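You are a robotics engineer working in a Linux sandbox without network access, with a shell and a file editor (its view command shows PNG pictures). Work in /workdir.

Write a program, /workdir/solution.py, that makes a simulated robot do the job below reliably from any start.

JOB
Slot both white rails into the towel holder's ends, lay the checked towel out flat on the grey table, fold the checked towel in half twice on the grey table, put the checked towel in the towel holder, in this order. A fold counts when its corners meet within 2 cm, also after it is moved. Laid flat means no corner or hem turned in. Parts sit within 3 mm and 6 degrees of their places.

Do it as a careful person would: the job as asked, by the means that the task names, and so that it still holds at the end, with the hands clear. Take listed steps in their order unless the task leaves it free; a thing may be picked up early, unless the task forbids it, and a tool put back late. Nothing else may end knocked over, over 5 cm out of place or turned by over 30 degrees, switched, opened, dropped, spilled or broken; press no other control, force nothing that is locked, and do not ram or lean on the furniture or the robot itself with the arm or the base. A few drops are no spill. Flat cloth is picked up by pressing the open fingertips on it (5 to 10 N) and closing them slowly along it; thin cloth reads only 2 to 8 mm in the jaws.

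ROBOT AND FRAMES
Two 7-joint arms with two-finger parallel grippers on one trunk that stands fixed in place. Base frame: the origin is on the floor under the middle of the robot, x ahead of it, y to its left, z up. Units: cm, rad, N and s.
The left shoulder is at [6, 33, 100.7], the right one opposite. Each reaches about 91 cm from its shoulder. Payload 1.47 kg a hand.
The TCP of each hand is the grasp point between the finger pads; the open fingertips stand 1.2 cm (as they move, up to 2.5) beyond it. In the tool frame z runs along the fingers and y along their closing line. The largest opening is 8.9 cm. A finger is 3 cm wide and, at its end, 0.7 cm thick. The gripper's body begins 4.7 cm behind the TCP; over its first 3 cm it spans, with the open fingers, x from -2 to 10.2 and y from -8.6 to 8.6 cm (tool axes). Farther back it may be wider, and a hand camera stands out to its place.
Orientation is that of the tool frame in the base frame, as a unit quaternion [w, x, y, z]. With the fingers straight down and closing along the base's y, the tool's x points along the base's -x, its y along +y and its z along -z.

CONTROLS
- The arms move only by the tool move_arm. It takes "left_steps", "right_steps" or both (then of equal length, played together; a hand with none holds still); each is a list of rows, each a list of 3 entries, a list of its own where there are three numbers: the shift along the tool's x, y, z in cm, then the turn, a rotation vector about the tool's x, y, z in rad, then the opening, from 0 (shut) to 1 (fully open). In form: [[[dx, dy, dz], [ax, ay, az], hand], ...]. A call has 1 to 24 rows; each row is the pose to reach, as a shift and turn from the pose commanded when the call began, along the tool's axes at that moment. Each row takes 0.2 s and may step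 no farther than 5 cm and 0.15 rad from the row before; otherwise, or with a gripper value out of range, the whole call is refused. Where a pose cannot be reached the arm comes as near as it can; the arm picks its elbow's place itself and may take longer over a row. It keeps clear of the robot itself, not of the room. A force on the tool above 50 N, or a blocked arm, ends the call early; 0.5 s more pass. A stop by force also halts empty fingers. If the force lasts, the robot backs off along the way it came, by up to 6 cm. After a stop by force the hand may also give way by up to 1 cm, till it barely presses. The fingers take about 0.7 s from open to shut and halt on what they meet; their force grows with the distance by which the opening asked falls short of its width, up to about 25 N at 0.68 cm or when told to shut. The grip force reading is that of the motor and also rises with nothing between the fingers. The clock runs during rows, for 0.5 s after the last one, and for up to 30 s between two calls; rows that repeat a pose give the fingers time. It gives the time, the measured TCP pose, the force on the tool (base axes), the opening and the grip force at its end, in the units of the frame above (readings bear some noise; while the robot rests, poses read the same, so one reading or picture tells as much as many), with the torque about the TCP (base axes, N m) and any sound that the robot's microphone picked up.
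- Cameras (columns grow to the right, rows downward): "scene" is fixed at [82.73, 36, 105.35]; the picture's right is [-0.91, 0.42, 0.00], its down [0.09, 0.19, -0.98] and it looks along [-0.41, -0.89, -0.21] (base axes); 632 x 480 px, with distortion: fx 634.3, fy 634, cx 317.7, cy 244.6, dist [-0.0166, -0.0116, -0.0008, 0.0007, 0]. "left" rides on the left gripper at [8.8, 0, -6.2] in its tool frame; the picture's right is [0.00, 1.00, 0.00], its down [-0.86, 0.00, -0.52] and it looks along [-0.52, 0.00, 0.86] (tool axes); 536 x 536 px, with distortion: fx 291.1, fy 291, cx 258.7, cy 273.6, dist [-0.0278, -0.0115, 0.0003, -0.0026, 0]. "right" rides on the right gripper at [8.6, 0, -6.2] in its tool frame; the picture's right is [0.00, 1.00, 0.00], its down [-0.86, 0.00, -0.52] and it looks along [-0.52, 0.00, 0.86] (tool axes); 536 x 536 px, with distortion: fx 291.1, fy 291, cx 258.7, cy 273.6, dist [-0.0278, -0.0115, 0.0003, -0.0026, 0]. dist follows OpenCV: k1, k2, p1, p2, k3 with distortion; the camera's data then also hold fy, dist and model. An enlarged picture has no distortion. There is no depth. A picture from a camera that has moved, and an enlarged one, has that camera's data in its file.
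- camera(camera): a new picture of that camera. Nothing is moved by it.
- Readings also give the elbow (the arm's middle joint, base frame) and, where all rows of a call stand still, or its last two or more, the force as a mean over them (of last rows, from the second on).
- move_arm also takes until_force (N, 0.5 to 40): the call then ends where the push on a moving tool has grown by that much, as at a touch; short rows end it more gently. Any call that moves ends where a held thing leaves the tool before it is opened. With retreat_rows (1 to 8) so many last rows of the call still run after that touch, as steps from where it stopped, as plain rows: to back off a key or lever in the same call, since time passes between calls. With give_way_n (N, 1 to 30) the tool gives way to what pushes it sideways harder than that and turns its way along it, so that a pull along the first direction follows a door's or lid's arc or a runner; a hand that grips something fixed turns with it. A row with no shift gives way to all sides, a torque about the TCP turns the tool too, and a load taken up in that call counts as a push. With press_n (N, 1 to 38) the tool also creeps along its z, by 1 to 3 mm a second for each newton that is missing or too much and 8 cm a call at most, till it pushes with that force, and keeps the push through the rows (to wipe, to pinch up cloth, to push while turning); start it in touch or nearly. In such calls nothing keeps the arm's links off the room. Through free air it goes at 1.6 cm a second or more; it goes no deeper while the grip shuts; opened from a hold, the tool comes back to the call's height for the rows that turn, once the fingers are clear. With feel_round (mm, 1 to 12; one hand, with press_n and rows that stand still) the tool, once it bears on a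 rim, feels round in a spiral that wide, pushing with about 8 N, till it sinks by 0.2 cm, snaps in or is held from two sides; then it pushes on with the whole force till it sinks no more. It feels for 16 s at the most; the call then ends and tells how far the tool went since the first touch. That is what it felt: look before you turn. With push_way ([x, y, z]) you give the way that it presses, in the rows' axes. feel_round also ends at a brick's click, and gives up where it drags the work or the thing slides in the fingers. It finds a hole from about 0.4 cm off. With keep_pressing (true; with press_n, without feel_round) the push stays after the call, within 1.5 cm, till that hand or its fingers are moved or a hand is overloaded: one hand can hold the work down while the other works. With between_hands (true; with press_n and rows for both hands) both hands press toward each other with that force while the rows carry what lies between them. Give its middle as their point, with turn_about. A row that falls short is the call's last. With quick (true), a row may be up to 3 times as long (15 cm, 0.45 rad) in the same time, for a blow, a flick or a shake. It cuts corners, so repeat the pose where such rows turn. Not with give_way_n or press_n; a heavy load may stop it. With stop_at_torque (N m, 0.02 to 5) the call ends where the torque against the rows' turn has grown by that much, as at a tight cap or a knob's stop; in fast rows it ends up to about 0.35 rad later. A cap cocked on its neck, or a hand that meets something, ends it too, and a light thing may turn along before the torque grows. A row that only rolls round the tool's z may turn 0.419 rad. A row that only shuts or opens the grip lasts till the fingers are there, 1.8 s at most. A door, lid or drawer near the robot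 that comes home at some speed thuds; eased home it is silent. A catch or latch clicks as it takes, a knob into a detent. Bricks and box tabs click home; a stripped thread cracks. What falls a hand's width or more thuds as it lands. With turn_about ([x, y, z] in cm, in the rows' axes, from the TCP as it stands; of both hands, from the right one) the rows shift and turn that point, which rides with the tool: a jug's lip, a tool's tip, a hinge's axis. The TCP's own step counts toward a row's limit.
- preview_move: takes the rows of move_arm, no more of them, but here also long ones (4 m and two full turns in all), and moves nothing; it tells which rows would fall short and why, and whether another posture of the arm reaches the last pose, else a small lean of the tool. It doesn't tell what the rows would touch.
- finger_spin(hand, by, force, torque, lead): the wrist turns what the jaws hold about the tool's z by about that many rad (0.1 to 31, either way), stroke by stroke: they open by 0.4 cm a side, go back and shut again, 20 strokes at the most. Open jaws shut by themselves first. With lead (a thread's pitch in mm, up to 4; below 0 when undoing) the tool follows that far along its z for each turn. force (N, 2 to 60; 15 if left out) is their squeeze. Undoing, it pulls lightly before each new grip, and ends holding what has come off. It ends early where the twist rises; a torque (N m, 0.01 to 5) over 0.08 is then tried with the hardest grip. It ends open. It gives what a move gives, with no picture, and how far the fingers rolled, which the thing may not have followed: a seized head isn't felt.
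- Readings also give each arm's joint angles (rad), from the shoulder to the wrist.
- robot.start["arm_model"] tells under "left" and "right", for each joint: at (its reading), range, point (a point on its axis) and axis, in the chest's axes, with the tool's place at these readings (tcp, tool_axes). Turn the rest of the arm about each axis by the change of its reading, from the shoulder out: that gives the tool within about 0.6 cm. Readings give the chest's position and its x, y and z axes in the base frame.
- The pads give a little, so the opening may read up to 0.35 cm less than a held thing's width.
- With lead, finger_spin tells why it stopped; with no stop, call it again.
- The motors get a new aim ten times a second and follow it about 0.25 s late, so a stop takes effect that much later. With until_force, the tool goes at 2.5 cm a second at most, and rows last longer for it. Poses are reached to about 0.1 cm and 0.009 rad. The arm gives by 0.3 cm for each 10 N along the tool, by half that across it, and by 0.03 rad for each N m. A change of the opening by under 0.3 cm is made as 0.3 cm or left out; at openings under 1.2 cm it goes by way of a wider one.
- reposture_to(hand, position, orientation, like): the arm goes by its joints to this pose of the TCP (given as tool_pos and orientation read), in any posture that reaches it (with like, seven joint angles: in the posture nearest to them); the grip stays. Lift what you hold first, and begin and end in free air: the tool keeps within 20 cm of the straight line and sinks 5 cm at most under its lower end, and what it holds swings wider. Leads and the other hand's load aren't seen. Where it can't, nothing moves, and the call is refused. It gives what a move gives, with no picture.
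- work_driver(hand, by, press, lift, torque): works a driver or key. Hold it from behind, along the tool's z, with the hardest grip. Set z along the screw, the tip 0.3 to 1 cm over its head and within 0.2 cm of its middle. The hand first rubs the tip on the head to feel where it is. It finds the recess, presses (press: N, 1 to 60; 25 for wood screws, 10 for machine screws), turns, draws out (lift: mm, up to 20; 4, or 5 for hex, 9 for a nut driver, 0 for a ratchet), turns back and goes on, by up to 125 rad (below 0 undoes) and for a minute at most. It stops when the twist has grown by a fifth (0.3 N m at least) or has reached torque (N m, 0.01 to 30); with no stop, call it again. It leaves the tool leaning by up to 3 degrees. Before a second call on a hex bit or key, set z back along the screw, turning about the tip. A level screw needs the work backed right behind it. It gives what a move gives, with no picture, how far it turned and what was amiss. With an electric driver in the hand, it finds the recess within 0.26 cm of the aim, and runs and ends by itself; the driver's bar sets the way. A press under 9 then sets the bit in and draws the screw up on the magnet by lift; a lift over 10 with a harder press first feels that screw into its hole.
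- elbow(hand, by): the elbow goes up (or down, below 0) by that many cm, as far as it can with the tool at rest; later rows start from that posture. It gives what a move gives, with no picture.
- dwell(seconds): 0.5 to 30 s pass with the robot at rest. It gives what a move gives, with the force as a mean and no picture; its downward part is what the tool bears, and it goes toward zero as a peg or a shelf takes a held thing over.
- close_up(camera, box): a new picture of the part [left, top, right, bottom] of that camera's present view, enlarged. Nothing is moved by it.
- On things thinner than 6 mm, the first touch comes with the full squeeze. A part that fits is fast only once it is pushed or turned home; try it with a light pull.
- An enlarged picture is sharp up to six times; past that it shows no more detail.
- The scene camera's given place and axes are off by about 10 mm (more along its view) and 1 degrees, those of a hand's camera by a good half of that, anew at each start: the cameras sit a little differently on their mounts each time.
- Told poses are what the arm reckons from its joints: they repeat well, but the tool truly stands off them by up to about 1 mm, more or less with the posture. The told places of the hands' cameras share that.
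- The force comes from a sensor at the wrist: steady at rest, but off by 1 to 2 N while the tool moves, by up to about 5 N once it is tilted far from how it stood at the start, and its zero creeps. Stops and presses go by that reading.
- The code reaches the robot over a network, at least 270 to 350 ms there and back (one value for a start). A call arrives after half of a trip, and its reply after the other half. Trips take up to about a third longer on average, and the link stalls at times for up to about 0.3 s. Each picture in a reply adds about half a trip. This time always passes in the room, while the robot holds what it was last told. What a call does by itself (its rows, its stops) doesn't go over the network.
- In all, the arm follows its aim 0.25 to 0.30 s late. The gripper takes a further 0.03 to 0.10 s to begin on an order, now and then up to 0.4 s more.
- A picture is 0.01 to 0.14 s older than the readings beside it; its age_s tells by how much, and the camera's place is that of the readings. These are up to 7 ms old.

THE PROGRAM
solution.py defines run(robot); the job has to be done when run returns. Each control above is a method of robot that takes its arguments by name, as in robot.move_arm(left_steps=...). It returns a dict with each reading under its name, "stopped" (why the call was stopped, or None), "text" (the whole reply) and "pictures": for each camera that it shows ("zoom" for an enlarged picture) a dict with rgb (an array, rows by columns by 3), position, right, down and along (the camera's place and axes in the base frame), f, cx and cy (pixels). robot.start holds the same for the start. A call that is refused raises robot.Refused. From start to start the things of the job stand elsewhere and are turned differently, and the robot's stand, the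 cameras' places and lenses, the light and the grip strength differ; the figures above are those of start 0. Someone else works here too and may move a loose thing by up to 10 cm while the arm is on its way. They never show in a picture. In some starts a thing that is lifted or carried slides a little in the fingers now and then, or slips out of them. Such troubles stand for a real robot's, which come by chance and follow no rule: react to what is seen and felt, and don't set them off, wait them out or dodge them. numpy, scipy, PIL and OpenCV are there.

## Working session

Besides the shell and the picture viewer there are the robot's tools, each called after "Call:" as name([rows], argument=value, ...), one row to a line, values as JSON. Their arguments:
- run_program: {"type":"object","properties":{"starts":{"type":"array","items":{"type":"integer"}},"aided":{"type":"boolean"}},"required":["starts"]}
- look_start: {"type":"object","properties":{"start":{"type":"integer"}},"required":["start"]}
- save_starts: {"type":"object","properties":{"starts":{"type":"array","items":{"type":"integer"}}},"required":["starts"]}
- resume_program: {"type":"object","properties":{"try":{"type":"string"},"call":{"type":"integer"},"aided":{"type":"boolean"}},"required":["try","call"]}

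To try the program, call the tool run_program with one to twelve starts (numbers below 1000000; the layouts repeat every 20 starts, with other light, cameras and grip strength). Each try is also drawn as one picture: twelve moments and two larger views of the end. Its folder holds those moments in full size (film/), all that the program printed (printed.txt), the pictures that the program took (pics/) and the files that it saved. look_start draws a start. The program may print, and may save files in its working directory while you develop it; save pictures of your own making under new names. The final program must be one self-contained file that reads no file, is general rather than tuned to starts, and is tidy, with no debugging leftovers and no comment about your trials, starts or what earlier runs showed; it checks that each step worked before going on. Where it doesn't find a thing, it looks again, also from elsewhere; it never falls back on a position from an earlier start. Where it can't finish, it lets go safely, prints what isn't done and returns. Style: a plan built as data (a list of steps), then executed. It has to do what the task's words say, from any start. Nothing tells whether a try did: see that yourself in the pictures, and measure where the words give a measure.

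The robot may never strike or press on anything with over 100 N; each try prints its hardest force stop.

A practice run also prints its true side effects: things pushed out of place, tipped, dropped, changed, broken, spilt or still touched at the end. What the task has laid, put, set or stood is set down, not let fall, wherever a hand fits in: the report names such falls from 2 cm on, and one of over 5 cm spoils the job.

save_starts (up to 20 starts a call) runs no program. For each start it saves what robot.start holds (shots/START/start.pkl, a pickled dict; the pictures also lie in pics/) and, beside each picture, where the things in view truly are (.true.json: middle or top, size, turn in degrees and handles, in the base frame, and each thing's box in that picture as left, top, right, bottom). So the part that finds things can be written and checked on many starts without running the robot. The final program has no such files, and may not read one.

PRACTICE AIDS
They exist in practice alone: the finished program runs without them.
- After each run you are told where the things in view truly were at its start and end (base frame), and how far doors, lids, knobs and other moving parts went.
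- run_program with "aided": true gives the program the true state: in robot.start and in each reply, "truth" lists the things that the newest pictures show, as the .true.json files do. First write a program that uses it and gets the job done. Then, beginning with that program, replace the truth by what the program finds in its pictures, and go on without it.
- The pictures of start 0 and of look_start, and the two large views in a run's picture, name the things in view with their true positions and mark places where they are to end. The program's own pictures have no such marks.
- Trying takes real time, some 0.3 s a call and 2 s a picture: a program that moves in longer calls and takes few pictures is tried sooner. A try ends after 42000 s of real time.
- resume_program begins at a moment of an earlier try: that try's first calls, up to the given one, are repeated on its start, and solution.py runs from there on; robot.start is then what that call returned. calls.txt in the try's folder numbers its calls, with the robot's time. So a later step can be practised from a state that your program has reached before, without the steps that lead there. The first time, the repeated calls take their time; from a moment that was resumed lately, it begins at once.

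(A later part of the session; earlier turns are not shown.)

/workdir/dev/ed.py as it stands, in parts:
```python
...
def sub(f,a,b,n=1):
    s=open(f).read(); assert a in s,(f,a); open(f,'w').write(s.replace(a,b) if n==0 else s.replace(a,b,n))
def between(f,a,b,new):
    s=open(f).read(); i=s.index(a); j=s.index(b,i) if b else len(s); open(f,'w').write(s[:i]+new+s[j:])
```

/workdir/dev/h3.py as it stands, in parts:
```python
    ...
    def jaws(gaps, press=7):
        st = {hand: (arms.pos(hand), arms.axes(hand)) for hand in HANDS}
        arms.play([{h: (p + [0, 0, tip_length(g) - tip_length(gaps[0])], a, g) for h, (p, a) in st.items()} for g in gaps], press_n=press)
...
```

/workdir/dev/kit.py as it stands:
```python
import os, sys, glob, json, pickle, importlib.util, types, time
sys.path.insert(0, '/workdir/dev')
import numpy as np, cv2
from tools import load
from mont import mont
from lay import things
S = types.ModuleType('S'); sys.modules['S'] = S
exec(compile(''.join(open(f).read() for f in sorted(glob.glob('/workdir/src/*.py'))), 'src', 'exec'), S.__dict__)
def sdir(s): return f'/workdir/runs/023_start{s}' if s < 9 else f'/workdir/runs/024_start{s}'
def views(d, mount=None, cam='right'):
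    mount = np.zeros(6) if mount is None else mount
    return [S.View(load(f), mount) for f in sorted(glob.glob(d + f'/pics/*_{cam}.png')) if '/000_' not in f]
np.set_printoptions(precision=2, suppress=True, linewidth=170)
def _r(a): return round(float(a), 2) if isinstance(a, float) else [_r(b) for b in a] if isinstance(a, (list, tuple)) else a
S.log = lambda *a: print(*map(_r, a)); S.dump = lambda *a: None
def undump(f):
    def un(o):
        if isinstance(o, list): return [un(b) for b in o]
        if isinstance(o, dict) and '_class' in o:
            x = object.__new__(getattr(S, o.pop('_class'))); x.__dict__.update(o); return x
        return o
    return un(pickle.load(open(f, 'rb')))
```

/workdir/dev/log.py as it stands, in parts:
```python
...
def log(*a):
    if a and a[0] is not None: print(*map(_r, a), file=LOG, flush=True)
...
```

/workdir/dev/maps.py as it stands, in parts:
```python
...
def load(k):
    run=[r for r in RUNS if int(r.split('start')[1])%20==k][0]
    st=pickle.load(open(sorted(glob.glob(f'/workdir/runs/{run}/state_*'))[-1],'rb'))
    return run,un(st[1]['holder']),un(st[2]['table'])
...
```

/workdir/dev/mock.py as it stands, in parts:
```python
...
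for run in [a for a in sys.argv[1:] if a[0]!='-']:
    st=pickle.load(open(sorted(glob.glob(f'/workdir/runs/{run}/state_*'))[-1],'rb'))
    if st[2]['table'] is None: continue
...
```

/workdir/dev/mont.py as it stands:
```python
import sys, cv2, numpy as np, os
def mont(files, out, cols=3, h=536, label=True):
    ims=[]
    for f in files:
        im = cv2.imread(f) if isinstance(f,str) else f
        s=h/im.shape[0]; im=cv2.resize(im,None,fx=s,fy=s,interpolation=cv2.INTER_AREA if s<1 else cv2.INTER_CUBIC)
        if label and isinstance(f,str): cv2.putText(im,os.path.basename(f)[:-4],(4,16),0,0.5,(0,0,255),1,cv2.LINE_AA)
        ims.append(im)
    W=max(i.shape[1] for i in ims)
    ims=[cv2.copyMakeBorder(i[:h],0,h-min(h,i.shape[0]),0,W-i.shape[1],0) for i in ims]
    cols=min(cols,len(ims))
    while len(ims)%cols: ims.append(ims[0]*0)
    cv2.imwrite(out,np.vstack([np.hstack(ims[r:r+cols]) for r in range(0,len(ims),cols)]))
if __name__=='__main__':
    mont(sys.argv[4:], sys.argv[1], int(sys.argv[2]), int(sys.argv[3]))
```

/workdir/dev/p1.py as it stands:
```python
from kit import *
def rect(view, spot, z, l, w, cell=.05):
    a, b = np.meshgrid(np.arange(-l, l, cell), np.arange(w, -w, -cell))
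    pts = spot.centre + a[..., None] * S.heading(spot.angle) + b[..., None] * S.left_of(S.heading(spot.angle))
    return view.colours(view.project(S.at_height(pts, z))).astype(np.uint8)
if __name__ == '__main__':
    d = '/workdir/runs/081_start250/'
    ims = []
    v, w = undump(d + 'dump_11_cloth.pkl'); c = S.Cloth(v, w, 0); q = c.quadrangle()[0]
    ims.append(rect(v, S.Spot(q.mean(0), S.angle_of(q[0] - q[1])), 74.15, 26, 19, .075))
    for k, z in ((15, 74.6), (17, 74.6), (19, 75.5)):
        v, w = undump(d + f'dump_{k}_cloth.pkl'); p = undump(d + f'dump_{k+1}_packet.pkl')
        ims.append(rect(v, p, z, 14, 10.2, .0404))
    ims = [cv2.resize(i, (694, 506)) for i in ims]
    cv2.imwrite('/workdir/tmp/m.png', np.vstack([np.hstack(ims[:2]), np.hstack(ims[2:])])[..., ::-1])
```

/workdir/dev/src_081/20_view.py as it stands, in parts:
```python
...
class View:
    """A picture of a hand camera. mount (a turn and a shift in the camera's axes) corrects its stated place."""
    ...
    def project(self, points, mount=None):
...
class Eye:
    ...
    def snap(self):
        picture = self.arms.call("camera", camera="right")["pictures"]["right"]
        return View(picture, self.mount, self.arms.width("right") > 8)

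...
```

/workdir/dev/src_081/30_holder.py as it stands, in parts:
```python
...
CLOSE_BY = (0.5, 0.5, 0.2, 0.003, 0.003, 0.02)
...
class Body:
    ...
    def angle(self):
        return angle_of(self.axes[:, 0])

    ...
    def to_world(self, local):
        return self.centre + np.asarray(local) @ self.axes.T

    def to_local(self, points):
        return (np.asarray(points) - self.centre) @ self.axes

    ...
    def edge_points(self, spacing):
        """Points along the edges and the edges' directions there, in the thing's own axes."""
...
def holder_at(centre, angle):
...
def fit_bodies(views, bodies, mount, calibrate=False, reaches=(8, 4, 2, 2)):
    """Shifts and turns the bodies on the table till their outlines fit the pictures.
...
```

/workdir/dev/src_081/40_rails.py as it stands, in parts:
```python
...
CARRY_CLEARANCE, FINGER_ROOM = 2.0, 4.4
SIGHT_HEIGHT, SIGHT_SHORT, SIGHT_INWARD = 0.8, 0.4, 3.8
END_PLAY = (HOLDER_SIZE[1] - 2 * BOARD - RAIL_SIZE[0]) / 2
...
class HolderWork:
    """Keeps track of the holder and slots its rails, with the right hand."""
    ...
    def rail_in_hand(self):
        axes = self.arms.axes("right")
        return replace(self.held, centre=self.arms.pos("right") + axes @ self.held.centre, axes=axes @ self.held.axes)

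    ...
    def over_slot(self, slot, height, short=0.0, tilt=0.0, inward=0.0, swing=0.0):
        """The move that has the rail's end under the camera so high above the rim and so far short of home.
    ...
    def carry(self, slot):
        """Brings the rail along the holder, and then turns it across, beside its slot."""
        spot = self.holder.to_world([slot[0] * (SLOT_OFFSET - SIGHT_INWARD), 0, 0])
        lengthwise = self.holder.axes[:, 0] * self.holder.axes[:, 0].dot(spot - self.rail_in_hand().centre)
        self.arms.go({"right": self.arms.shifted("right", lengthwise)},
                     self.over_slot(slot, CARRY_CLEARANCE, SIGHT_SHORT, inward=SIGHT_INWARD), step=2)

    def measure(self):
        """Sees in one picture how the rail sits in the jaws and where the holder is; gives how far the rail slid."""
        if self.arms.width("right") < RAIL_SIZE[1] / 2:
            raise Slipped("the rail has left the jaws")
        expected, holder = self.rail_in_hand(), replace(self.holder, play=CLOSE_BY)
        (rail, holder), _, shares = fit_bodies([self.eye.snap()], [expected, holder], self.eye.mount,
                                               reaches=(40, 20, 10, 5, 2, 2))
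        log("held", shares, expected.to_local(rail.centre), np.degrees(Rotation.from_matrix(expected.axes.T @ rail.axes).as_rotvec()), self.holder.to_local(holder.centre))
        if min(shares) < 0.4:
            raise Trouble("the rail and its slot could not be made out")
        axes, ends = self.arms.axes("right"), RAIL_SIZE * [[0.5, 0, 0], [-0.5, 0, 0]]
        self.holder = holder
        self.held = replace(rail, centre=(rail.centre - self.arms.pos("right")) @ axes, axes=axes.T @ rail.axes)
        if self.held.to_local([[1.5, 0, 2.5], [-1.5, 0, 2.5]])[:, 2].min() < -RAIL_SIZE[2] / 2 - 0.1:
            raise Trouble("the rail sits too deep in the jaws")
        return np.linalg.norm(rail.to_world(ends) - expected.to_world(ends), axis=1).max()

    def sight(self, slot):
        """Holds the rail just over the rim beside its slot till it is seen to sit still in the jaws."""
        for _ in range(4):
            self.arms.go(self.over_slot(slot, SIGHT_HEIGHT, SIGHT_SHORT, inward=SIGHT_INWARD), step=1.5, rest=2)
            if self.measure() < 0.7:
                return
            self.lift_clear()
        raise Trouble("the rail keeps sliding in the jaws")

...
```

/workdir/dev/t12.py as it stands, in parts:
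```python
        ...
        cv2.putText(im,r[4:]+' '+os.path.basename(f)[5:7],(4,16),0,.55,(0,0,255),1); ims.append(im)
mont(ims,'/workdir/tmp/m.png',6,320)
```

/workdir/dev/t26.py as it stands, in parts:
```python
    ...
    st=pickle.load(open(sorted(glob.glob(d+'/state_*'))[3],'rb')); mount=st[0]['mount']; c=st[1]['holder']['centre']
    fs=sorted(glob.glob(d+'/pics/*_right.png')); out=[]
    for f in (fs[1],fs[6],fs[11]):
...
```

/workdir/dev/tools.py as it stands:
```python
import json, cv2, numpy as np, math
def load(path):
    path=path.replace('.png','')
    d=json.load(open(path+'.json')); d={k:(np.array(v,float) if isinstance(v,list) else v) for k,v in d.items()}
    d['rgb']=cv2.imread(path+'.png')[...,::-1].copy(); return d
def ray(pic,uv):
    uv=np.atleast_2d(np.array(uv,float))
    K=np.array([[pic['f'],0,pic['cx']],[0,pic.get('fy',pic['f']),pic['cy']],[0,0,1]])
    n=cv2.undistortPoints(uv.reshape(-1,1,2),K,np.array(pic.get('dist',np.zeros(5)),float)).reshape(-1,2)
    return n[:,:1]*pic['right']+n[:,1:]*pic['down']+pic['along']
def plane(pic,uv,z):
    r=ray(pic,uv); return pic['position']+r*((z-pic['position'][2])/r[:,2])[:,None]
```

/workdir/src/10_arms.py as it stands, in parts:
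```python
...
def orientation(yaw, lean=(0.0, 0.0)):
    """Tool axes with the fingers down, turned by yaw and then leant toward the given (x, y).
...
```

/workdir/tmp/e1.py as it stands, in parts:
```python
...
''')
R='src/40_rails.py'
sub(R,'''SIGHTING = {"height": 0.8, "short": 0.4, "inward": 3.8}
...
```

```bash
cd /workdir/dev; cat > r2.py <<'EOF'
from kit import *
from dataclasses import replace
import itertools, math
def un(o):
    if isinstance(o,list): return [un(b) for b in o]
    if isinstance(o,dict) and '_class' in o:
        x=object.__new__(getattr(S,o['_class'])); x.__dict__.update({k:un(v) for k,v in o.items() if k!='_class'}); return x
    return o
for run in sys.argv[1:]:
    d='/workdir/runs/'+run
    st=pickle.load(open(sorted(glob.glob(d+'/state_*'))[3],'rb')); mount=st[0]['mount']; holder=un(st[1]['holder'])
    w=S.HolderWork(None,None); w.holder=holder; w.held=S.BY_FACES
    for f in sorted(glob.glob(d+'/pics/*_right.png'))[1:16]:
        v=S.View(load(f),mount,False); hit=None
        for slot in itertools.product((1,-1),(1,-1)):
            a=w.over_slot(slot,S.SIGHT_HEIGHT,S.SIGHT_SHORT,inward=S.SIGHT_INWARD)['right']; ax=S.orientation(a.yaw,a.lean)
            if np.linalg.norm(a.pos+ax@S.LENS-v.stated_place)<1.5: hit=(a,ax)
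        if hit: break
    else: print(run,'none'); continue
    a,ax=hit; exp=replace(w.held,centre=a.pos+ax@w.held.centre,axes=ax@w.held.axes); h=replace(holder,play=S.CLOSE_BY)
    def show(tag,fit): (r,k),_,sh=fit; print(run[-3:],tag,np.round(sh,2),exp.to_local(r.centre),holder.to_local(k.centre),round(math.degrees(k.angle-holder.angle),2))
    show('old ',S.fit_bodies([v],[exp,h],mount,reaches=(40,20,10,5,2,2)))
    rail=S.fit_bodies([v],[exp,replace(h,play=S.FIXED)],mount,reaches=(40,20,10))[0][0]
    show('near',S.fit_bodies([v],[rail,h],mount,reaches=(6,3,2,2)))
    (r,k),_,_=S.fit_bodies([v],[exp,replace(h,play=(.5,.5,0,0,0,.02))],mount,reaches=(40,20,10))
    show('flat',S.fit_bodies([v],[r,replace(k,play=S.CLOSE_BY)],mount,reaches=(5,2,2)))
    if run.endswith('252'): cv2.imwrite('/workdir/tmp/m.png',cv2.resize(v.rgb[...,::-1],None,fx=1.6,fy=1.6))
EOF
python3 r2.py 081_start252 081_start240 081_start241 078_start220 078_start231 078_start233 059_start211 057_start183 056_start177 056_start171 057_start180 056_start168
```

```text
252 old  [0.73 0.8 ] [ 0.15 -0.17  0.11] [-0.32  0.57 -0.93] 0.05
252 near [0.72 0.77] [ 0.15 -0.17  0.13] [0.19 0.2  0.1 ] 0.05
252 flat [0.72 0.86] [ 0.15 -0.17  0.12] [0.1  0.52 0.02] 0.06
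240 old  [0.85 0.95] [ 0.1  -0.23  0.06] [0.05 0.03 0.15] 0.01
240 near [0.85 0.93] [ 0.1  -0.23  0.06] [0.05 0.04 0.15] 0.02
240 flat [0.85 0.96] [ 0.1  -0.23  0.06] [0.05 0.03 0.15] 0.04
241 old  [0.76 1.  ] [ 0.28 -0.13  0.04] [0.16 0.03 0.22] -0.0
241 near [0.76 1.  ] [ 0.28 -0.13  0.04] [0.17 0.03 0.22] -0.0
241 flat [0.76 1.  ] [ 0.28 -0.13  0.04] [0.16 0.03 0.22] -0.0
220 old  [0.8  0.98] [-0.36 -0.03 -0.76] [-0.1   0.39  0.01] -0.57
220 near [0.83 0.43] [-0.36 -0.04 -0.76] [ 0.07 -0.18  0.32] -0.66
220 flat [0.8  0.98] [-0.36 -0.03 -0.76] [-0.1   0.39  0.01] -0.57
231 old  [0.92 0.96] [0.21 0.03 0.07] [0.21 0.03 0.3 ] 0.09
231 near [0.92 0.95] [0.21 0.03 0.07] [0.21 0.03 0.31] 0.1
231 flat [0.92 0.95] [0.21 0.03 0.07] [0.21 0.03 0.29] 0.08
233 old  [0.84 0.83] [ 0.24  0.13 -0.07] [-0.13  0.04 -0.08] 0.08
233 near [0.84 0.83] [ 0.24  0.13 -0.07] [-0.13  0.05 -0.07] 0.09
233 flat [0.84 0.95] [ 0.24  0.13 -0.07] [-0.01 -0.01  0.14] 0.01
211 old  [0.84 0.9 ] [ 0.15 -0.1   0.06] [0.21 0.   0.28] -0.07
211 near [0.82 0.94] [ 0.15 -0.1   0.05] [0.22 0.   0.27] -0.06
211 flat [0.84 0.92] [ 0.15 -0.1   0.06] [0.2  0.   0.27] -0.08
057_start183 none
177 old  [0.89 0.96] [0.09 0.08 0.  ] [0.31 0.12 0.23] 0.13
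177 near [0.89 0.96] [0.09 0.08 0.  ] [0.31 0.12 0.23] 0.13
177 flat [0.89 0.96] [0.09 0.08 0.  ] [0.31 0.11 0.23] 0.13
171 old  [0.86 0.96] [ 0.21 -0.27  0.05] [0.08 0.15 0.35] 0.26
171 near [0.86 0.96] [ 0.21 -0.27  0.05] [0.08 0.15 0.35] 0.26
171 flat [0.86 0.96] [ 0.21 -0.27  0.05] [0.08 0.15 0.35] 0.26
180 old  [0.92 0.98] [-0.19  0.19 -0.12] [ 0.1  -0.25  0.02] -0.07
180 near [0.92 0.4 ] [-0.19  0.19 -0.12] [ 0.06 -0.01 -0.12] -0.3
180 flat [0.92 0.98] [-0.19  0.19 -0.12] [ 0.1  -0.25  0.03] -0.07
168 old  [0.96 0.97] [ 0.03  0.01 -0.11] [ 0.09 -0.25  0.19] 0.51
168 near [0.96 1.  ] [ 0.03  0.01 -0.11] [ 0.01 -0.25  0.4 ] 0.5
168 flat [0.96 0.98] [ 0.03  0.01 -0.11] [ 0.01 -0.25  0.39] 0.43
```

View /workdir/tmp/m.png

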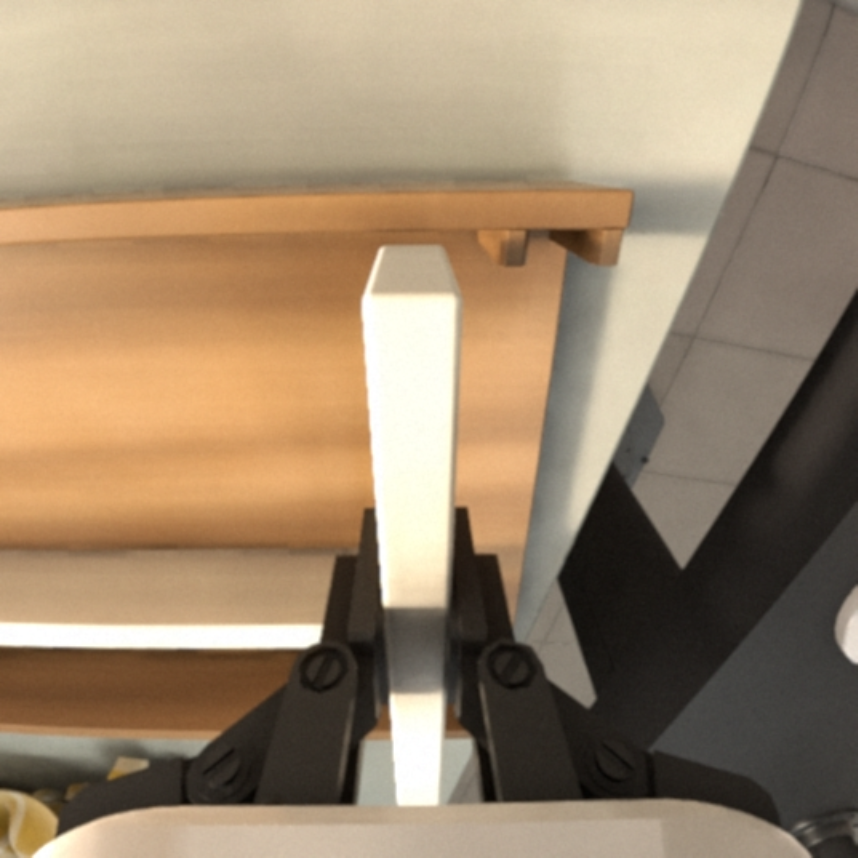

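```bash
cd /workdir; python3 - <<'EOF'
import json,glob
for d in sorted(glob.glob('runs/081*')+glob.glob('runs/078*')):
    f=sorted(glob.glob(d+'/pics/*_right.json'))[1]; j=json.load(open(f))
    print(d[-12:],{k:j[k] for k in j if k in('f','fy','cx','cy','dist','model')})
EOF
cd dev; cat > r3.py <<'EOF'
exec(open('r2.py').read())
im=cv2.resize(v.rgb[...,::-1],None,fx=2.4,fy=2.4,interpolation=cv2.INTER_CUBIC)
for body,col in ((holder,(255,0,0)),(S.fit_bodies([v],[r,replace(k,play=S.CLOSE_BY)],mount,reaches=(5,2,2))[0][1],(0,0,255))):
    for p in v.project(body.to_world(body.edge_points(.4)[0])): cv2.circle(im,tuple(np.int32((p+.5)*2.4).tolist()),1,col,-1)
cv2.imwrite('/workdir/tmp/m.png',im[150:900])
EOF
python3 r3.py 081_start252
```

```text
078_start220 {'f': 291.1, 'cx': 258.7, 'cy': 273.6, 'fy': 291.0, 'dist': [-0.0278, -0.0115, 0.0003, -0.0026, 0], 'model': 'radial'}
078_start221 {'f': 291.1, 'cx': 258.7, 'cy': 273.6, 'fy': 291.0, 'dist': [-0.0278, -0.0115, 0.0003, -0.0026, 0], 'model': 'radial'}
078_start223 {'f': 291.1, 'cx': 258.7, 'cy': 273.6, 'fy': 291.0, 'dist': [-0.0278, -0.0115, 0.0003, -0.0026, 0], 'model': 'radial'}
078_start227 {'f': 291.1, 'cx': 258.7, 'cy': 273.6, 'fy': 291.0, 'dist': [-0.0278, -0.0115, 0.0003, -0.0026, 0], 'model': 'radial'}
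078_start228 {'f': 291.1, 'cx': 258.7, 'cy': 273.6, 'fy': 291.0, 'dist': [-0.0278, -0.0115, 0.0003, -0.0026, 0], 'model': 'radial'}
078_start229 {'f': 291.1, 'cx': 258.7, 'cy': 273.6, 'fy': 291.0, 'dist': [-0.0278, -0.0115, 0.0003, -0.0026, 0], 'model': 'radial'}
078_start230 {'f': 291.1, 'cx': 258.7, 'cy': 273.6, 'fy': 291.0, 'dist': [-0.0278, -0.0115, 0.0003, -0.0026, 0], 'model': 'radial'}
078_start231 {'f': 291.1, 'cx': 258.7, 'cy': 273.6, 'fy': 291.0, 'dist': [-0.0278, -0.0115, 0.0003, -0.0026, 0], 'model': 'radial'}
078_start233 {'f': 291.1, 'cx': 258.7, 'cy': 273.6, 'fy': 291.0, 'dist': [-0.0278, -0.0115, 0.0003, -0.0026, 0], 'model': 'radial'}
078_start235 {'f': 291.1, 'cx': 258.7, 'cy': 273.6, 'fy': 291.0, 'dist': [-0.0278, -0.0115, 0.0003, -0.0026, 0], 'model': 'radial'}
078_start238 {'f': 291.1, 'cx': 258.7, 'cy': 273.6, 'fy': 291.0, 'dist': [-0.0278, -0.0115, 0.0003, -0.0026, 0], 'model': 'radial'}
078_start239 {'f': 291.1, 'cx': 258.7, 'cy': 273.6, 'fy': 291.0, 'dist': [-0.0278, -0.0115, 0.0003, -0.0026, 0], 'model': 'radial'}
081_start240 {'f': 291.1, 'cx': 258.7, 'cy': 273.6, 'fy': 291.0, 'dist': [-0.0278, -0.0115, 0.0003, -0.0026, 0], 'model': 'radial'}
081_start241 {'f': 291.1, 'cx': 258.7, 'cy': 273.6, 'fy': 291.0, 'dist': [-0.0278, -0.0115, 0.0003, -0.0026, 0], 'model': 'radial'}
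081_start242 {'f': 291.1, 'cx': 258.7, 'cy': 273.6, 'fy': 291.0, 'dist': [-0.0278, -0.0115, 0.0003, -0.0026, 0], 'model': 'radial'}
081_start243 {'f': 291.1, 'cx': 258.7, 'cy': 273.6, 'fy': 291.0, 'dist': [-0.0278, -0.0115, 0.0003, -0.0026, 0], 'model': 'radial'}
081_start244 {'f': 291.1, 'cx': 258.7, 'cy': 273.6, 'fy': 291.0, 'dist': [-0.0278, -0.0115, 0.0003, -0.0026, 0], 'model': 'radial'}
081_start245 {'f': 291.1, 'cx': 258.7, 'cy': 273.6, 'fy': 291.0, 'dist': [-0.0278, -0.0115, 0.0003, -0.0026, 0], 'model': 'radial'}
081_start246 {'f': 291.1, 'cx': 258.7, 'cy': 273.6, 'fy': 291.0, 'dist': [-0.0278, -0.0115, 0.0003, -0.0026, 0], 'model': 'radial'}
081_start247 {'f': 291.1, 'cx': 258.7, 'cy': 273.6, 'fy': 291.0, 'dist': [-0.0278, -0.0115, 0.0003, -0.0026, 0], 'model': 'radial'}
081_start249 {'f': 291.1, 'cx': 258.7, 'cy': 273.6, 'fy': 291.0, 'dist': [-0.0278, -0.0115, 0.0003, -0.0026, 0], 'model': 'radial'}
081_start250 {'f': 291.1, 'cx': 258.7, 'cy': 273.6, 'fy': 291.0, 'dist': [-0.0278, -0.0115, 0.0003, -0.0026, 0], 'model': 'radial'}
081_start252 {'f': 291.1, 'cx': 258.7, 'cy': 273.6, 'fy': 291.0, 'dist': [-0.0278, -0.0115, 0.0003, -0.0026, 0], 'model': 'radial'}
081_start253 {'f': 291.1, 'cx': 258.7, 'cy': 273.6, 'fy': 291.0, 'dist': [-0.0278, -0.0115, 0.0003, -0.0026, 0], 'model': 'radial'}
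252 old  [0.73 0.8 ] [ 0.15 -0.17  0.11] [-0.32  0.57 -0.93] 0.05
252 near [0.72 0.77] [ 0.15 -0.17  0.13] [0.19 0.2  0.1 ] 0.05
252 flat [0.72 0.86] [ 0.15 -0.17  0.12] [0.1  0.52 0.02] 0.06
```

View /workdir/tmp/m.png

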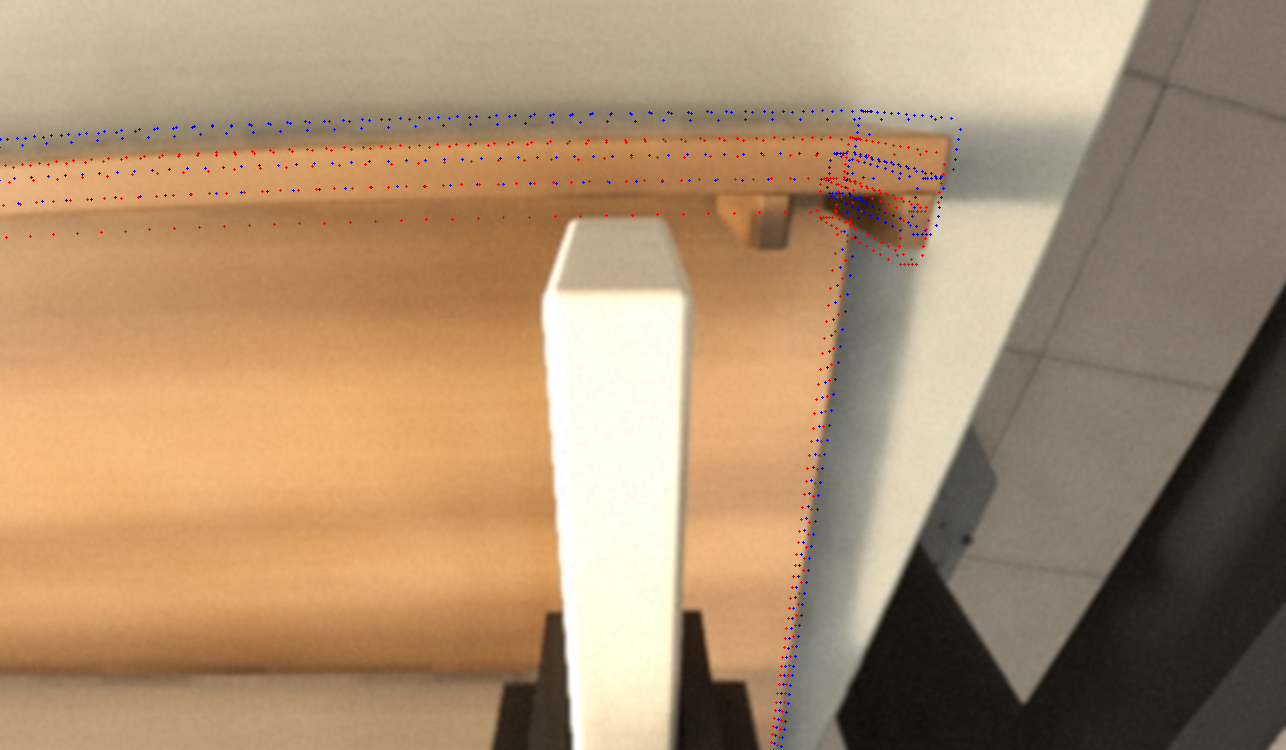

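```bash
cd /workdir; PYTHONPATH=dev python3 - <<'EOF'
from ed import *
f='src/40_rails.py'
sub(f,'SIGHT_HEIGHT, SIGHT_SHORT, SIGHT_INWARD = 0.8, 0.4, 3.8','SIGHT_HEIGHT, SIGHT_SHORT, SIGHT_INWARD = 0.8, 1.8, 3.8')
between(f,'        expected, holder = self.rail_in_hand(), replace','        log("held"','''        expected, views, mount = self.rail_in_hand(), [self.eye.snap()], self.eye.mount
        rail, holder = fit_bodies(views, [expected, holder_at(self.holder.centre, self.holder.angle)], mount, reaches=(40, 20, 10))[0]
        (rail, holder), _, shares = fit_bodies(views, [rail, replace(holder, play=CLOSE_BY)], mount, reaches=(5, 2, 2))
''')
sub(f,'self.over_slot(slot, CARRY_CLEARANCE, SIGHT_SHORT, inward=SIGHT_INWARD), step=2)','self.over_slot(slot, CARRY_CLEARANCE, SIGHT_SHORT, inward=SIGHT_INWARD), step=2)')
sub(f,'''        """Holds the rail just over the rim beside its slot till it is seen to sit still in the jaws."""
''','''        """Holds the rail just over the rim beside its slot till it is seen to sit still in the jaws.

        The camera stays inside the wall, whose outer face would mirror the table when seen at a glancing angle.
        """
''')
EOF
bash dev/build.sh dev/h24.py; python3 dev/undef.py
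```

```text
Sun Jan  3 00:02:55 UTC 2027
undefined set()
unused {'restore', 'peek'}
unknown attrs set()
```

Call:
run_program(starts=[260,261,262,263,264,265,266,267,268,272,273,274], aided=true)

```text
start 260: the program ran to its end; ended at 672 s after 243 calls; force stops 0; side effects: none; picture: runs/082_start260/film.png
truly, at the start (base frame, cm): towel holder middle [51.0, -52.2, 76.5], turned -93.0 degrees; white rail middle [51.2, -48.6, 76.9], turned -3.0 degrees; white rail middle [50.8, -55.8, 76.9], turned -3.0 degrees; checked towel middle [56.0, -15.1, 76.3], its own corners [[46.2, -16.8, 74.1], [52.9, -24.6, 74.9], [69.2, -6.7, 74.1], [50.2, -18.6, 78.7]], 18% lying open; grey table top [68.5, -28.0, 74.0], turned 90.0 degrees; towel holder top [51.0, -52.2, 74.8], turned -93.0 degrees; laundry tub middle [60.1, 22.3, 78.2], turned -87.0 degrees
truly, at the end (base frame, cm): towel holder middle [51.2, -52.3, 76.5], turned -93.0 degrees; white rail middle [66.7, -53.1, 76.9], turned -93.0 degrees; white rail middle [35.6, -51.4, 76.9], turned -93.0 degrees; checked towel middle [64.2, -11.0, 75.9], its own corners [[67.8, -7.5, 75.0], [50.3, -15.1, 74.3], [51.6, -6.0, 74.1], [61.0, -8.9, 74.7]], 21% lying open
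Could not see that the second fold meets: the towel's corners do not meet.
Could not take the opposite corner: the towel does not hang from a corner.
time cap

start 261: the program ran to its end; ended at 657 s after 229 calls; force stops 0; side effects: none; picture: runs/082_start261/film.png
truly, at the start (base frame, cm): towel holder middle [42.1, -55.4, 76.5], turned 78.0 degrees; white rail middle [41.4, -58.9, 76.9], turned 168.0 degrees; white rail middle [42.8, -51.9, 76.9], turned 168.0 degrees; checked towel middle [46.0, -20.1, 76.3], its own corners [[36.2, -21.8, 74.1], [42.9, -29.6, 74.9], [59.2, -11.7, 74.1], [40.2, -23.6, 78.7]], 18% lying open; grey table top [58.5, -33.0, 74.0], turned 90.0 degrees; towel holder top [42.1, -55.4, 74.8], turned 78.0 degrees; laundry tub middle [48.2, 17.5, 78.2], turned -79.0 degrees
truly, at the end (base frame, cm): towel holder middle [42.1, -55.6, 76.5], turned 78.0 degrees; white rail middle [26.9, -52.3, 76.9], turned 78.0 degrees; white rail middle [57.2, -58.8, 76.9], turned 78.0 degrees; checked towel middle [54.6, -19.2, 75.1], its own corners [[50.8, -17.3, 74.3], [70.6, -16.7, 75.8], [45.5, -14.7, 74.3], [34.6, -19.0, 74.1]], 31% lying open; grey table top [58.5, -33.0, 74.0], turned 90.0 degrees; towel holder top [42.1, -55.6, 74.8], turned 78.0 degrees; laundry tub middle [48.2, 17.5, 78.2], turned -79.0 degrees
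Could not slot the second rail: stopped in row 15 (right hand): the held thing left the tool; the commanded pose is now the measured one.
Could not lay the towel flat: the towel's far hem does not lie open.
time cap

start 262: the program ran to its end; ended at 561 s after 201 calls; force stops 0; side effects: none; picture: runs/082_start262/film.png
truly, at the start (base frame, cm): towel holder middle [44.3, -49.7, 76.5], turned 161.0 degrees; white rail middle [47.8, -50.9, 76.9], turned -109.0 degrees; white rail middle [40.9, -48.6, 76.9], turned -109.0 degrees; checked towel middle [51.0, -15.2, 76.3], its own corners [[41.2, -16.8, 74.1], [47.9, -24.6, 74.9], [64.2, -6.7, 74.1], [45.2, -18.6, 78.7]], 18% lying open; grey table top [63.5, -28.0, 74.0], turned 90.0 degrees; towel holder top [44.3, -49.7, 74.8], turned 161.0 degrees
truly, at the end (base frame, cm): towel holder middle [44.4, -49.7, 76.5], turned 161.0 degrees; white rail middle [49.3, -34.9, 76.9], turned -19.0 degrees; white rail middle [39.5, -64.5, 76.9], turned -19.0 degrees; checked towel middle [47.4, -9.6, 74.3], its own corners [[67.1, -10.7, 74.5], [40.1, 8.6, 74.6], [39.9, 8.7, 74.1], [66.7, -10.5, 74.2]], 48% lying open; grey table top [63.5, -28.0, 74.0], turned 90.0 degrees; towel holder top [44.4, -49.7, 74.8], turned 161.0 degrees
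Could not pinch its new middle: the jaws do not catch the lower layer.
Could not see that the first fold meets: the towel's corners do not meet.
time cap

start 263: the program ran to its end; ended at 952 s after 322 calls; force stops 0; side effects: none; picture: runs/082_start263/film.png
truly, at the start (base frame, cm): towel holder middle [49.5, -47.7, 76.5], turned 12.0 degrees; white rail middle [46.0, -48.4, 76.9], turned 102.0 degrees; white rail middle [53.0, -46.9, 76.9], turned 102.0 degrees; checked towel middle [46.0, -10.1, 76.3], its own corners [[36.2, -11.8, 74.1], [42.9, -19.6, 74.9], [59.2, -1.7, 74.1], [40.2, -13.6, 78.7]], 18% lying open; grey table top [58.5, -23.0, 74.0], turned 90.0 degrees; towel holder top [49.5, -47.7, 74.8], turned 12.0 degrees; laundry tub middle [49.3, 24.9, 78.2], turned -104.0 degrees
truly, at the end (base frame, cm): towel holder middle [49.6, -47.6, 76.5], turned 12.0 degrees; white rail middle [52.8, -62.8, 76.9], turned -168.0 degrees; white rail middle [46.3, -32.4, 76.9], turned -168.0 degrees; checked towel middle [43.0, -4.4, 74.3], its own corners [[57.8, -24.6, 74.1], [62.0, 6.6, 74.1], [28.7, 15.5, 74.1], [23.4, -16.5, 75.2]], 77% lying open; grey table top [58.5, -23.0, 74.0], turned 90.0 degrees; towel holder top [49.6, -47.6, 74.8], turned 12.0 degrees; laundry tub middle [49.3, 24.9, 78.2], turned -104.0 degrees
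Could not slot the first rail: the rail and its slot could not be made out.
Could not lay the towel flat: the towel does not come to lie flat.
time cap

start 264: the program ran to its end; ended at 582 s after 204 calls; force stops 0; side effects: none; picture: runs/082_start264/film.png
truly, at the start (base frame, cm): towel holder middle [43.1, -46.6, 76.5], turned 74.0 degrees; white rail middle [42.1, -50.1, 76.9], turned 164.0 degrees; white rail middle [44.1, -43.2, 76.9], turned 164.0 degrees; checked towel middle [46.0, -5.2, 76.3], its own corners [[36.2, -6.8, 74.1], [42.9, -14.6, 74.9], [59.2, 3.3, 74.1], [40.2, -8.6, 78.7]], 18% lying open; grey table top [58.5, -18.0, 74.0], turned 90.0 degrees; towel holder top [43.1, -46.6, 74.8], turned 74.0 degrees; teal t-shirt middle [60.6, -76.8, 77.6], its own corners (two of the hem, then the upper outer ends) [[61.9, -85.0, 74.6], [60.2, -78.1, 74.5], [71.0, -72.1, 74.5], [53.1, -82.5, 74.5]], the middle of its top edge [63.1, -69.0, 75.0], 19% lying open
truly, at the end (base frame, cm): towel holder middle [43.1, -46.6, 76.5], turned 74.0 degrees; white rail middle [28.2, -42.3, 76.9], turned 74.0 degrees; white rail middle [58.1, -50.8, 76.9], turned 74.0 degrees; checked towel middle [54.0, 0.9, 75.3], its own corners [[27.6, -3.4, 75.5], [47.8, -1.9, 74.1], [69.4, 0.8, 74.8], [49.7, 1.4, 79.1]], 33% lying open; grey table top [58.5, -18.0, 74.0], turned 90.0 degrees; towel holder top [43.1, -46.6, 74.8], turned 74.0 degrees
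Could not take it by a hem: the corners in hand do not end one hem.
Could not take it by a hem: the corners in hand do not end one hem.
Could not take it by a hem: no corner lies next to the held one.
time cap

start 265: the program ran to its end; ended at 671 s after 237 calls; force stops 0; side effects: none; picture: runs/082_start265/film.png
truly, at the start (base frame, cm): towel holder middle [48.4, -42.4, 76.5], turned 83.0 degrees; white rail middle [48.0, -46.0, 76.9], turned 173.0 degrees; white rail middle [48.8, -38.9, 76.9], turned 173.0 degrees; checked towel middle [56.0, -10.1, 76.3], its own corners [[46.2, -11.8, 74.1], [52.9, -19.6, 74.9], [69.2, -1.7, 74.1], [50.2, -13.6, 78.7]], 18% lying open; grey table top [68.5, -23.0, 74.0], turned 90.0 degrees; towel holder top [48.4, -42.4, 74.8], turned 83.0 degrees
truly, at the end (base frame, cm): towel holder middle [48.4, -42.4, 76.5], turned 83.0 degrees; white rail middle [32.9, -40.5, 76.9], turned 83.0 degrees; white rail middle [63.8, -44.3, 76.9], turned 83.0 degrees; checked towel middle [51.0, -6.5, 74.3], its own corners [[41.9, 11.1, 74.1], [70.7, -6.0, 74.1], [70.9, -6.4, 74.2], [42.4, 11.0, 75.0]], 48% lying open; grey table top [68.5, -23.0, 74.0], turned 90.0 degrees; towel holder top [48.4, -42.4, 74.8], turned 83.0 degrees
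Could not take it by a hem: no corner lies next to the held one.
Could not pinch its new middle: the jaws do not catch the lower layer.
Could not see that the first fold meets: the towel's corners do not meet.
time cap

start 266: the program ran to its end; ended at 613 s after 244 calls; force stops 0; side effects: none; picture: runs/082_start266/film.png
truly, at the start (base frame, cm): towel holder middle [47.6, -45.7, 76.5], turned 161.0 degrees; white rail middle [51.0, -46.9, 76.9], turned -109.0 degrees; white rail middle [44.2, -44.5, 76.9], turned -109.0 degrees; checked towel middle [46.0, -10.2, 76.3], its own corners [[36.2, -11.8, 74.1], [42.9, -19.6, 74.9], [59.2, -1.7, 74.1], [40.2, -13.6, 78.7]], 18% lying open; grey table top [58.5, -23.0, 74.0], turned 90.0 degrees; towel holder top [47.6, -45.7, 74.8], turned 161.0 degrees; laundry tub middle [58.3, 28.5, 78.2], turned -65.0 degrees
truly, at the end (base frame, cm): towel holder middle [47.7, -45.7, 76.5], turned 161.0 degrees; white rail middle [42.7, -60.4, 76.9], turned 161.0 degrees; white rail middle [52.8, -30.9, 76.9], turned 161.0 degrees; checked towel middle [55.6, -7.8, 74.4], its own corners [[62.1, 4.5, 74.6], [61.7, 4.0, 74.1], [64.3, 3.4, 74.2], [61.9, 4.1, 74.4]], 27% lying open; grey table top [58.5, -23.0, 74.0], turned 90.0 degrees; towel holder top [47.7, -45.7, 74.8], turned 161.0 degrees; laundry tub middle [58.3, 28.5, 78.2], turned -65.0 degrees
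Could not slot the second rail: stopped in row 17 (right hand): the held thing left the tool; the commanded pose is now the measured one.
Could not see that the second fold meets: the towel's corners do not meet.
time cap

start 267: the program ran to its end; ended at 606 s after 227 calls; force stops 0; side effects: none; picture: runs/082_start267/film.png
truly, at the start (base frame, cm): towel holder middle [59.2, -48.1, 76.5], turned -143.0 degrees; white rail middle [62.1, -45.9, 76.9], turned -53.0 degrees; white rail middle [56.3, -50.2, 76.9], turned -53.0 degrees; checked towel middle [61.0, -10.1, 76.3], its own corners [[51.2, -11.8, 74.1], [57.9, -19.6, 74.9], [74.2, -1.7, 74.1], [55.2, -13.6, 78.7]], 18% lying open; grey table top [73.5, -23.0, 74.0], turned 90.0 degrees
truly, at the end (base frame, cm): towel holder middle [59.3, -48.1, 76.5], turned -143.0 degrees; white rail middle [49.9, -35.8, 76.9], turned 37.0 degrees; white rail middle [68.7, -60.5, 76.9], turned 37.0 degrees; checked towel middle [59.7, -48.1, 75.2], its own corners [[59.7, -34.6, 75.9], [57.2, -34.6, 75.2], [59.8, -34.1, 74.9], [60.2, -34.4, 75.3]], 27% lying open; grey table top [73.5, -23.0, 74.0], turned 90.0 degrees; towel holder top [59.3, -48.1, 74.8], turned -143.0 degrees
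Could not see that it lies folded in the holder: the towel's corners do not meet.
time cap

start 268: the program ran to its end; ended at 607 s after 207 calls; force stops 0; side effects: none; picture: runs/082_start268/film.png
truly, at the start (base frame, cm): towel holder middle [55.4, -29.6, 76.5], turned -128.0 degrees; white rail middle [57.6, -26.7, 76.9], turned -38.0 degrees; white rail middle [53.2, -32.4, 76.9], turned -38.0 degrees; checked towel middle [61.0, -0.1, 76.3], its own corners [[51.2, -1.8, 74.1], [57.9, -9.6, 74.9], [74.2, 8.3, 74.1], [55.2, -3.6, 78.7]], 18% lying open; grey table top [73.5, -13.0, 74.0], turned 90.0 degrees; towel holder top [55.4, -29.6, 74.8], turned -128.0 degrees
truly, at the end (base frame, cm): towel holder middle [55.4, -29.6, 76.5], turned -127.0 degrees; white rail middle [43.1, -20.1, 76.9], turned 53.0 degrees; white rail middle [67.8, -39.1, 76.9], turned 53.0 degrees; checked towel middle [61.9, 7.5, 74.1], its own corners [[43.7, 30.1, 74.3], [34.9, -1.8, 74.1], [80.4, -15.0, 74.1], [89.0, 16.0, 74.3]], 99% lying open; grey table top [73.5, -13.0, 74.0], turned 90.0 degrees; towel holder top [55.4, -29.6, 74.8], turned -127.0 degrees
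Could not take it by a hem: the corners in hand do not end one hem.
Could not lay the towel flat: the towel could not be brought into view.
time cap

start 272: the program ran to its end; ended at 859 s after 309 calls; force stops 0; side effects: none; picture: runs/082_start272/film.png
truly, at the start (base frame, cm): towel holder middle [48.4, -33.4, 76.5], turned 101.0 degrees; white rail middle [49.1, -36.9, 76.9], turned -169.0 degrees; white rail middle [47.8, -29.8, 76.9], turned -169.0 degrees; checked towel middle [56.0, -0.1, 76.3], its own corners [[46.2, -1.8, 74.1], [52.9, -9.6, 74.9], [69.2, 8.3, 74.1], [50.2, -3.6, 78.7]], 18% lying open; grey table top [68.5, -13.0, 74.0], turned 90.0 degrees; towel holder top [48.4, -33.4, 74.8], turned 101.0 degrees; teal t-shirt middle [70.6, -71.8, 77.6], its own corners (two of the hem, then the upper outer ends) [[72.0, -80.0, 74.6], [70.2, -73.1, 74.5], [81.0, -67.1, 74.5], [63.2, -77.4, 74.5]], the middle of its top edge [73.1, -64.0, 75.0], 19% lying open; laundry tub middle [71.5, -72.6, 78.2], turned -90.0 degrees
truly, at the end (base frame, cm): towel holder middle [48.4, -33.4, 76.5], turned 101.0 degrees; white rail middle [33.2, -36.2, 76.9], turned 101.0 degrees; white rail middle [63.8, -30.5, 76.9], turned 101.0 degrees; checked towel middle [48.3, -33.6, 75.3], its own corners [[60.2, -39.8, 74.9], [60.2, -39.8, 75.7], [60.6, -39.6, 75.9], [61.5, -37.3, 74.9]], 26% lying open; grey table top [68.5, -13.0, 74.0], turned 90.0 degrees; towel holder top [48.4, -33.4, 74.8], turned 101.0 degrees
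Could not take it by a hem: no corner lies next to the held one.
Could not gather its closed edge: move_arm was refused: row 1 steps farther than a row can; nothing moved.
Could not gather its closed edge: move_arm was refused: row 1 steps farther than a row can; nothing moved.
[]

start 273: the program ran to its end; ended at 756 s after 272 calls; force stops 0; side effects: none; picture: runs/082_start273/film.png
truly, at the start (base frame, cm): towel holder middle [47.0, -60.3, 76.5], turned 171.0 degrees; white rail middle [50.5, -60.9, 76.9], turned -99.0 degrees; white rail middle [43.4, -59.7, 76.9], turned -99.0 degrees; checked towel middle [46.0, -25.2, 76.3], its own corners [[36.2, -26.8, 74.1], [42.9, -34.6, 74.9], [59.2, -16.7, 74.1], [40.2, -28.6, 78.7]], 18% lying open; grey table top [58.5, -38.0, 74.0], turned 90.0 degrees; towel holder top [47.0, -60.3, 74.8], turned 171.0 degrees; laundry tub middle [54.3, 8.7, 78.2], turned -79.0 degrees
truly, at the end (base frame, cm): towel holder middle [47.0, -60.3, 76.5], turned 171.0 degrees; white rail middle [49.7, -45.0, 76.9], turned -9.0 degrees; white rail middle [44.4, -75.7, 76.9], turned -9.0 degrees; checked towel middle [57.1, -23.3, 74.3], its own corners [[64.8, -11.9, 74.6], [64.7, -11.6, 74.6], [63.5, -11.1, 74.1], [63.9, -11.5, 74.8]], 27% lying open; grey table top [58.5, -38.0, 74.0], turned 90.0 degrees; towel holder top [47.0, -60.3, 74.8], turned 171.0 degrees
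Could not take it by a hem: no corner lies next to the held one.
Could not take the opposite corner: stopped in row 19 (left hand): the held thing left the tool; the commanded pose is now the measured one.
Could not see that the second fold meets: the towel's corners do not meet.
time cap

start 274: the program ran to its end; ended at 600 s after 195 calls; force stops 0; side effects: none; picture: runs/082_start274/film.png
truly, at the start (base frame, cm): towel holder middle [48.7, -38.6, 76.5], turned -20.0 degrees; white rail middle [45.3, -37.4, 76.9], turned 70.0 degrees; white rail middle [52.1, -39.8, 76.9], turned 70.0 degrees; checked towel middle [51.0, -5.2, 76.3], its own corners [[41.2, -6.8, 74.1], [47.9, -14.6, 74.9], [64.2, 3.3, 74.1], [45.2, -8.6, 78.7]], 18% lying open; grey table top [63.5, -18.0, 74.0], turned 90.0 degrees; towel holder top [48.7, -38.6, 74.8], turned -20.0 degrees
truly, at the end (base frame, cm): towel holder middle [48.8, -38.6, 76.5], turned -20.0 degrees; white rail middle [53.9, -23.9, 76.9], turned -20.0 degrees; white rail middle [43.5, -53.2, 76.9], turned -20.0 degrees; checked towel middle [42.2, 5.7, 74.8], its own corners [[65.8, -3.1, 75.6], [58.5, 13.1, 74.5], [31.6, 19.7, 75.2], [33.2, -10.8, 74.8]], 54% lying open; grey table top [63.5, -18.0, 74.0], turned 90.0 degrees; towel holder top [48.8, -38.6, 74.8], turned -20.0 degrees
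Could not take it by a hem: the corners in hand do not end one hem.
Could not take it by a hem: the corners in hand do not end one hem.
time cap
```

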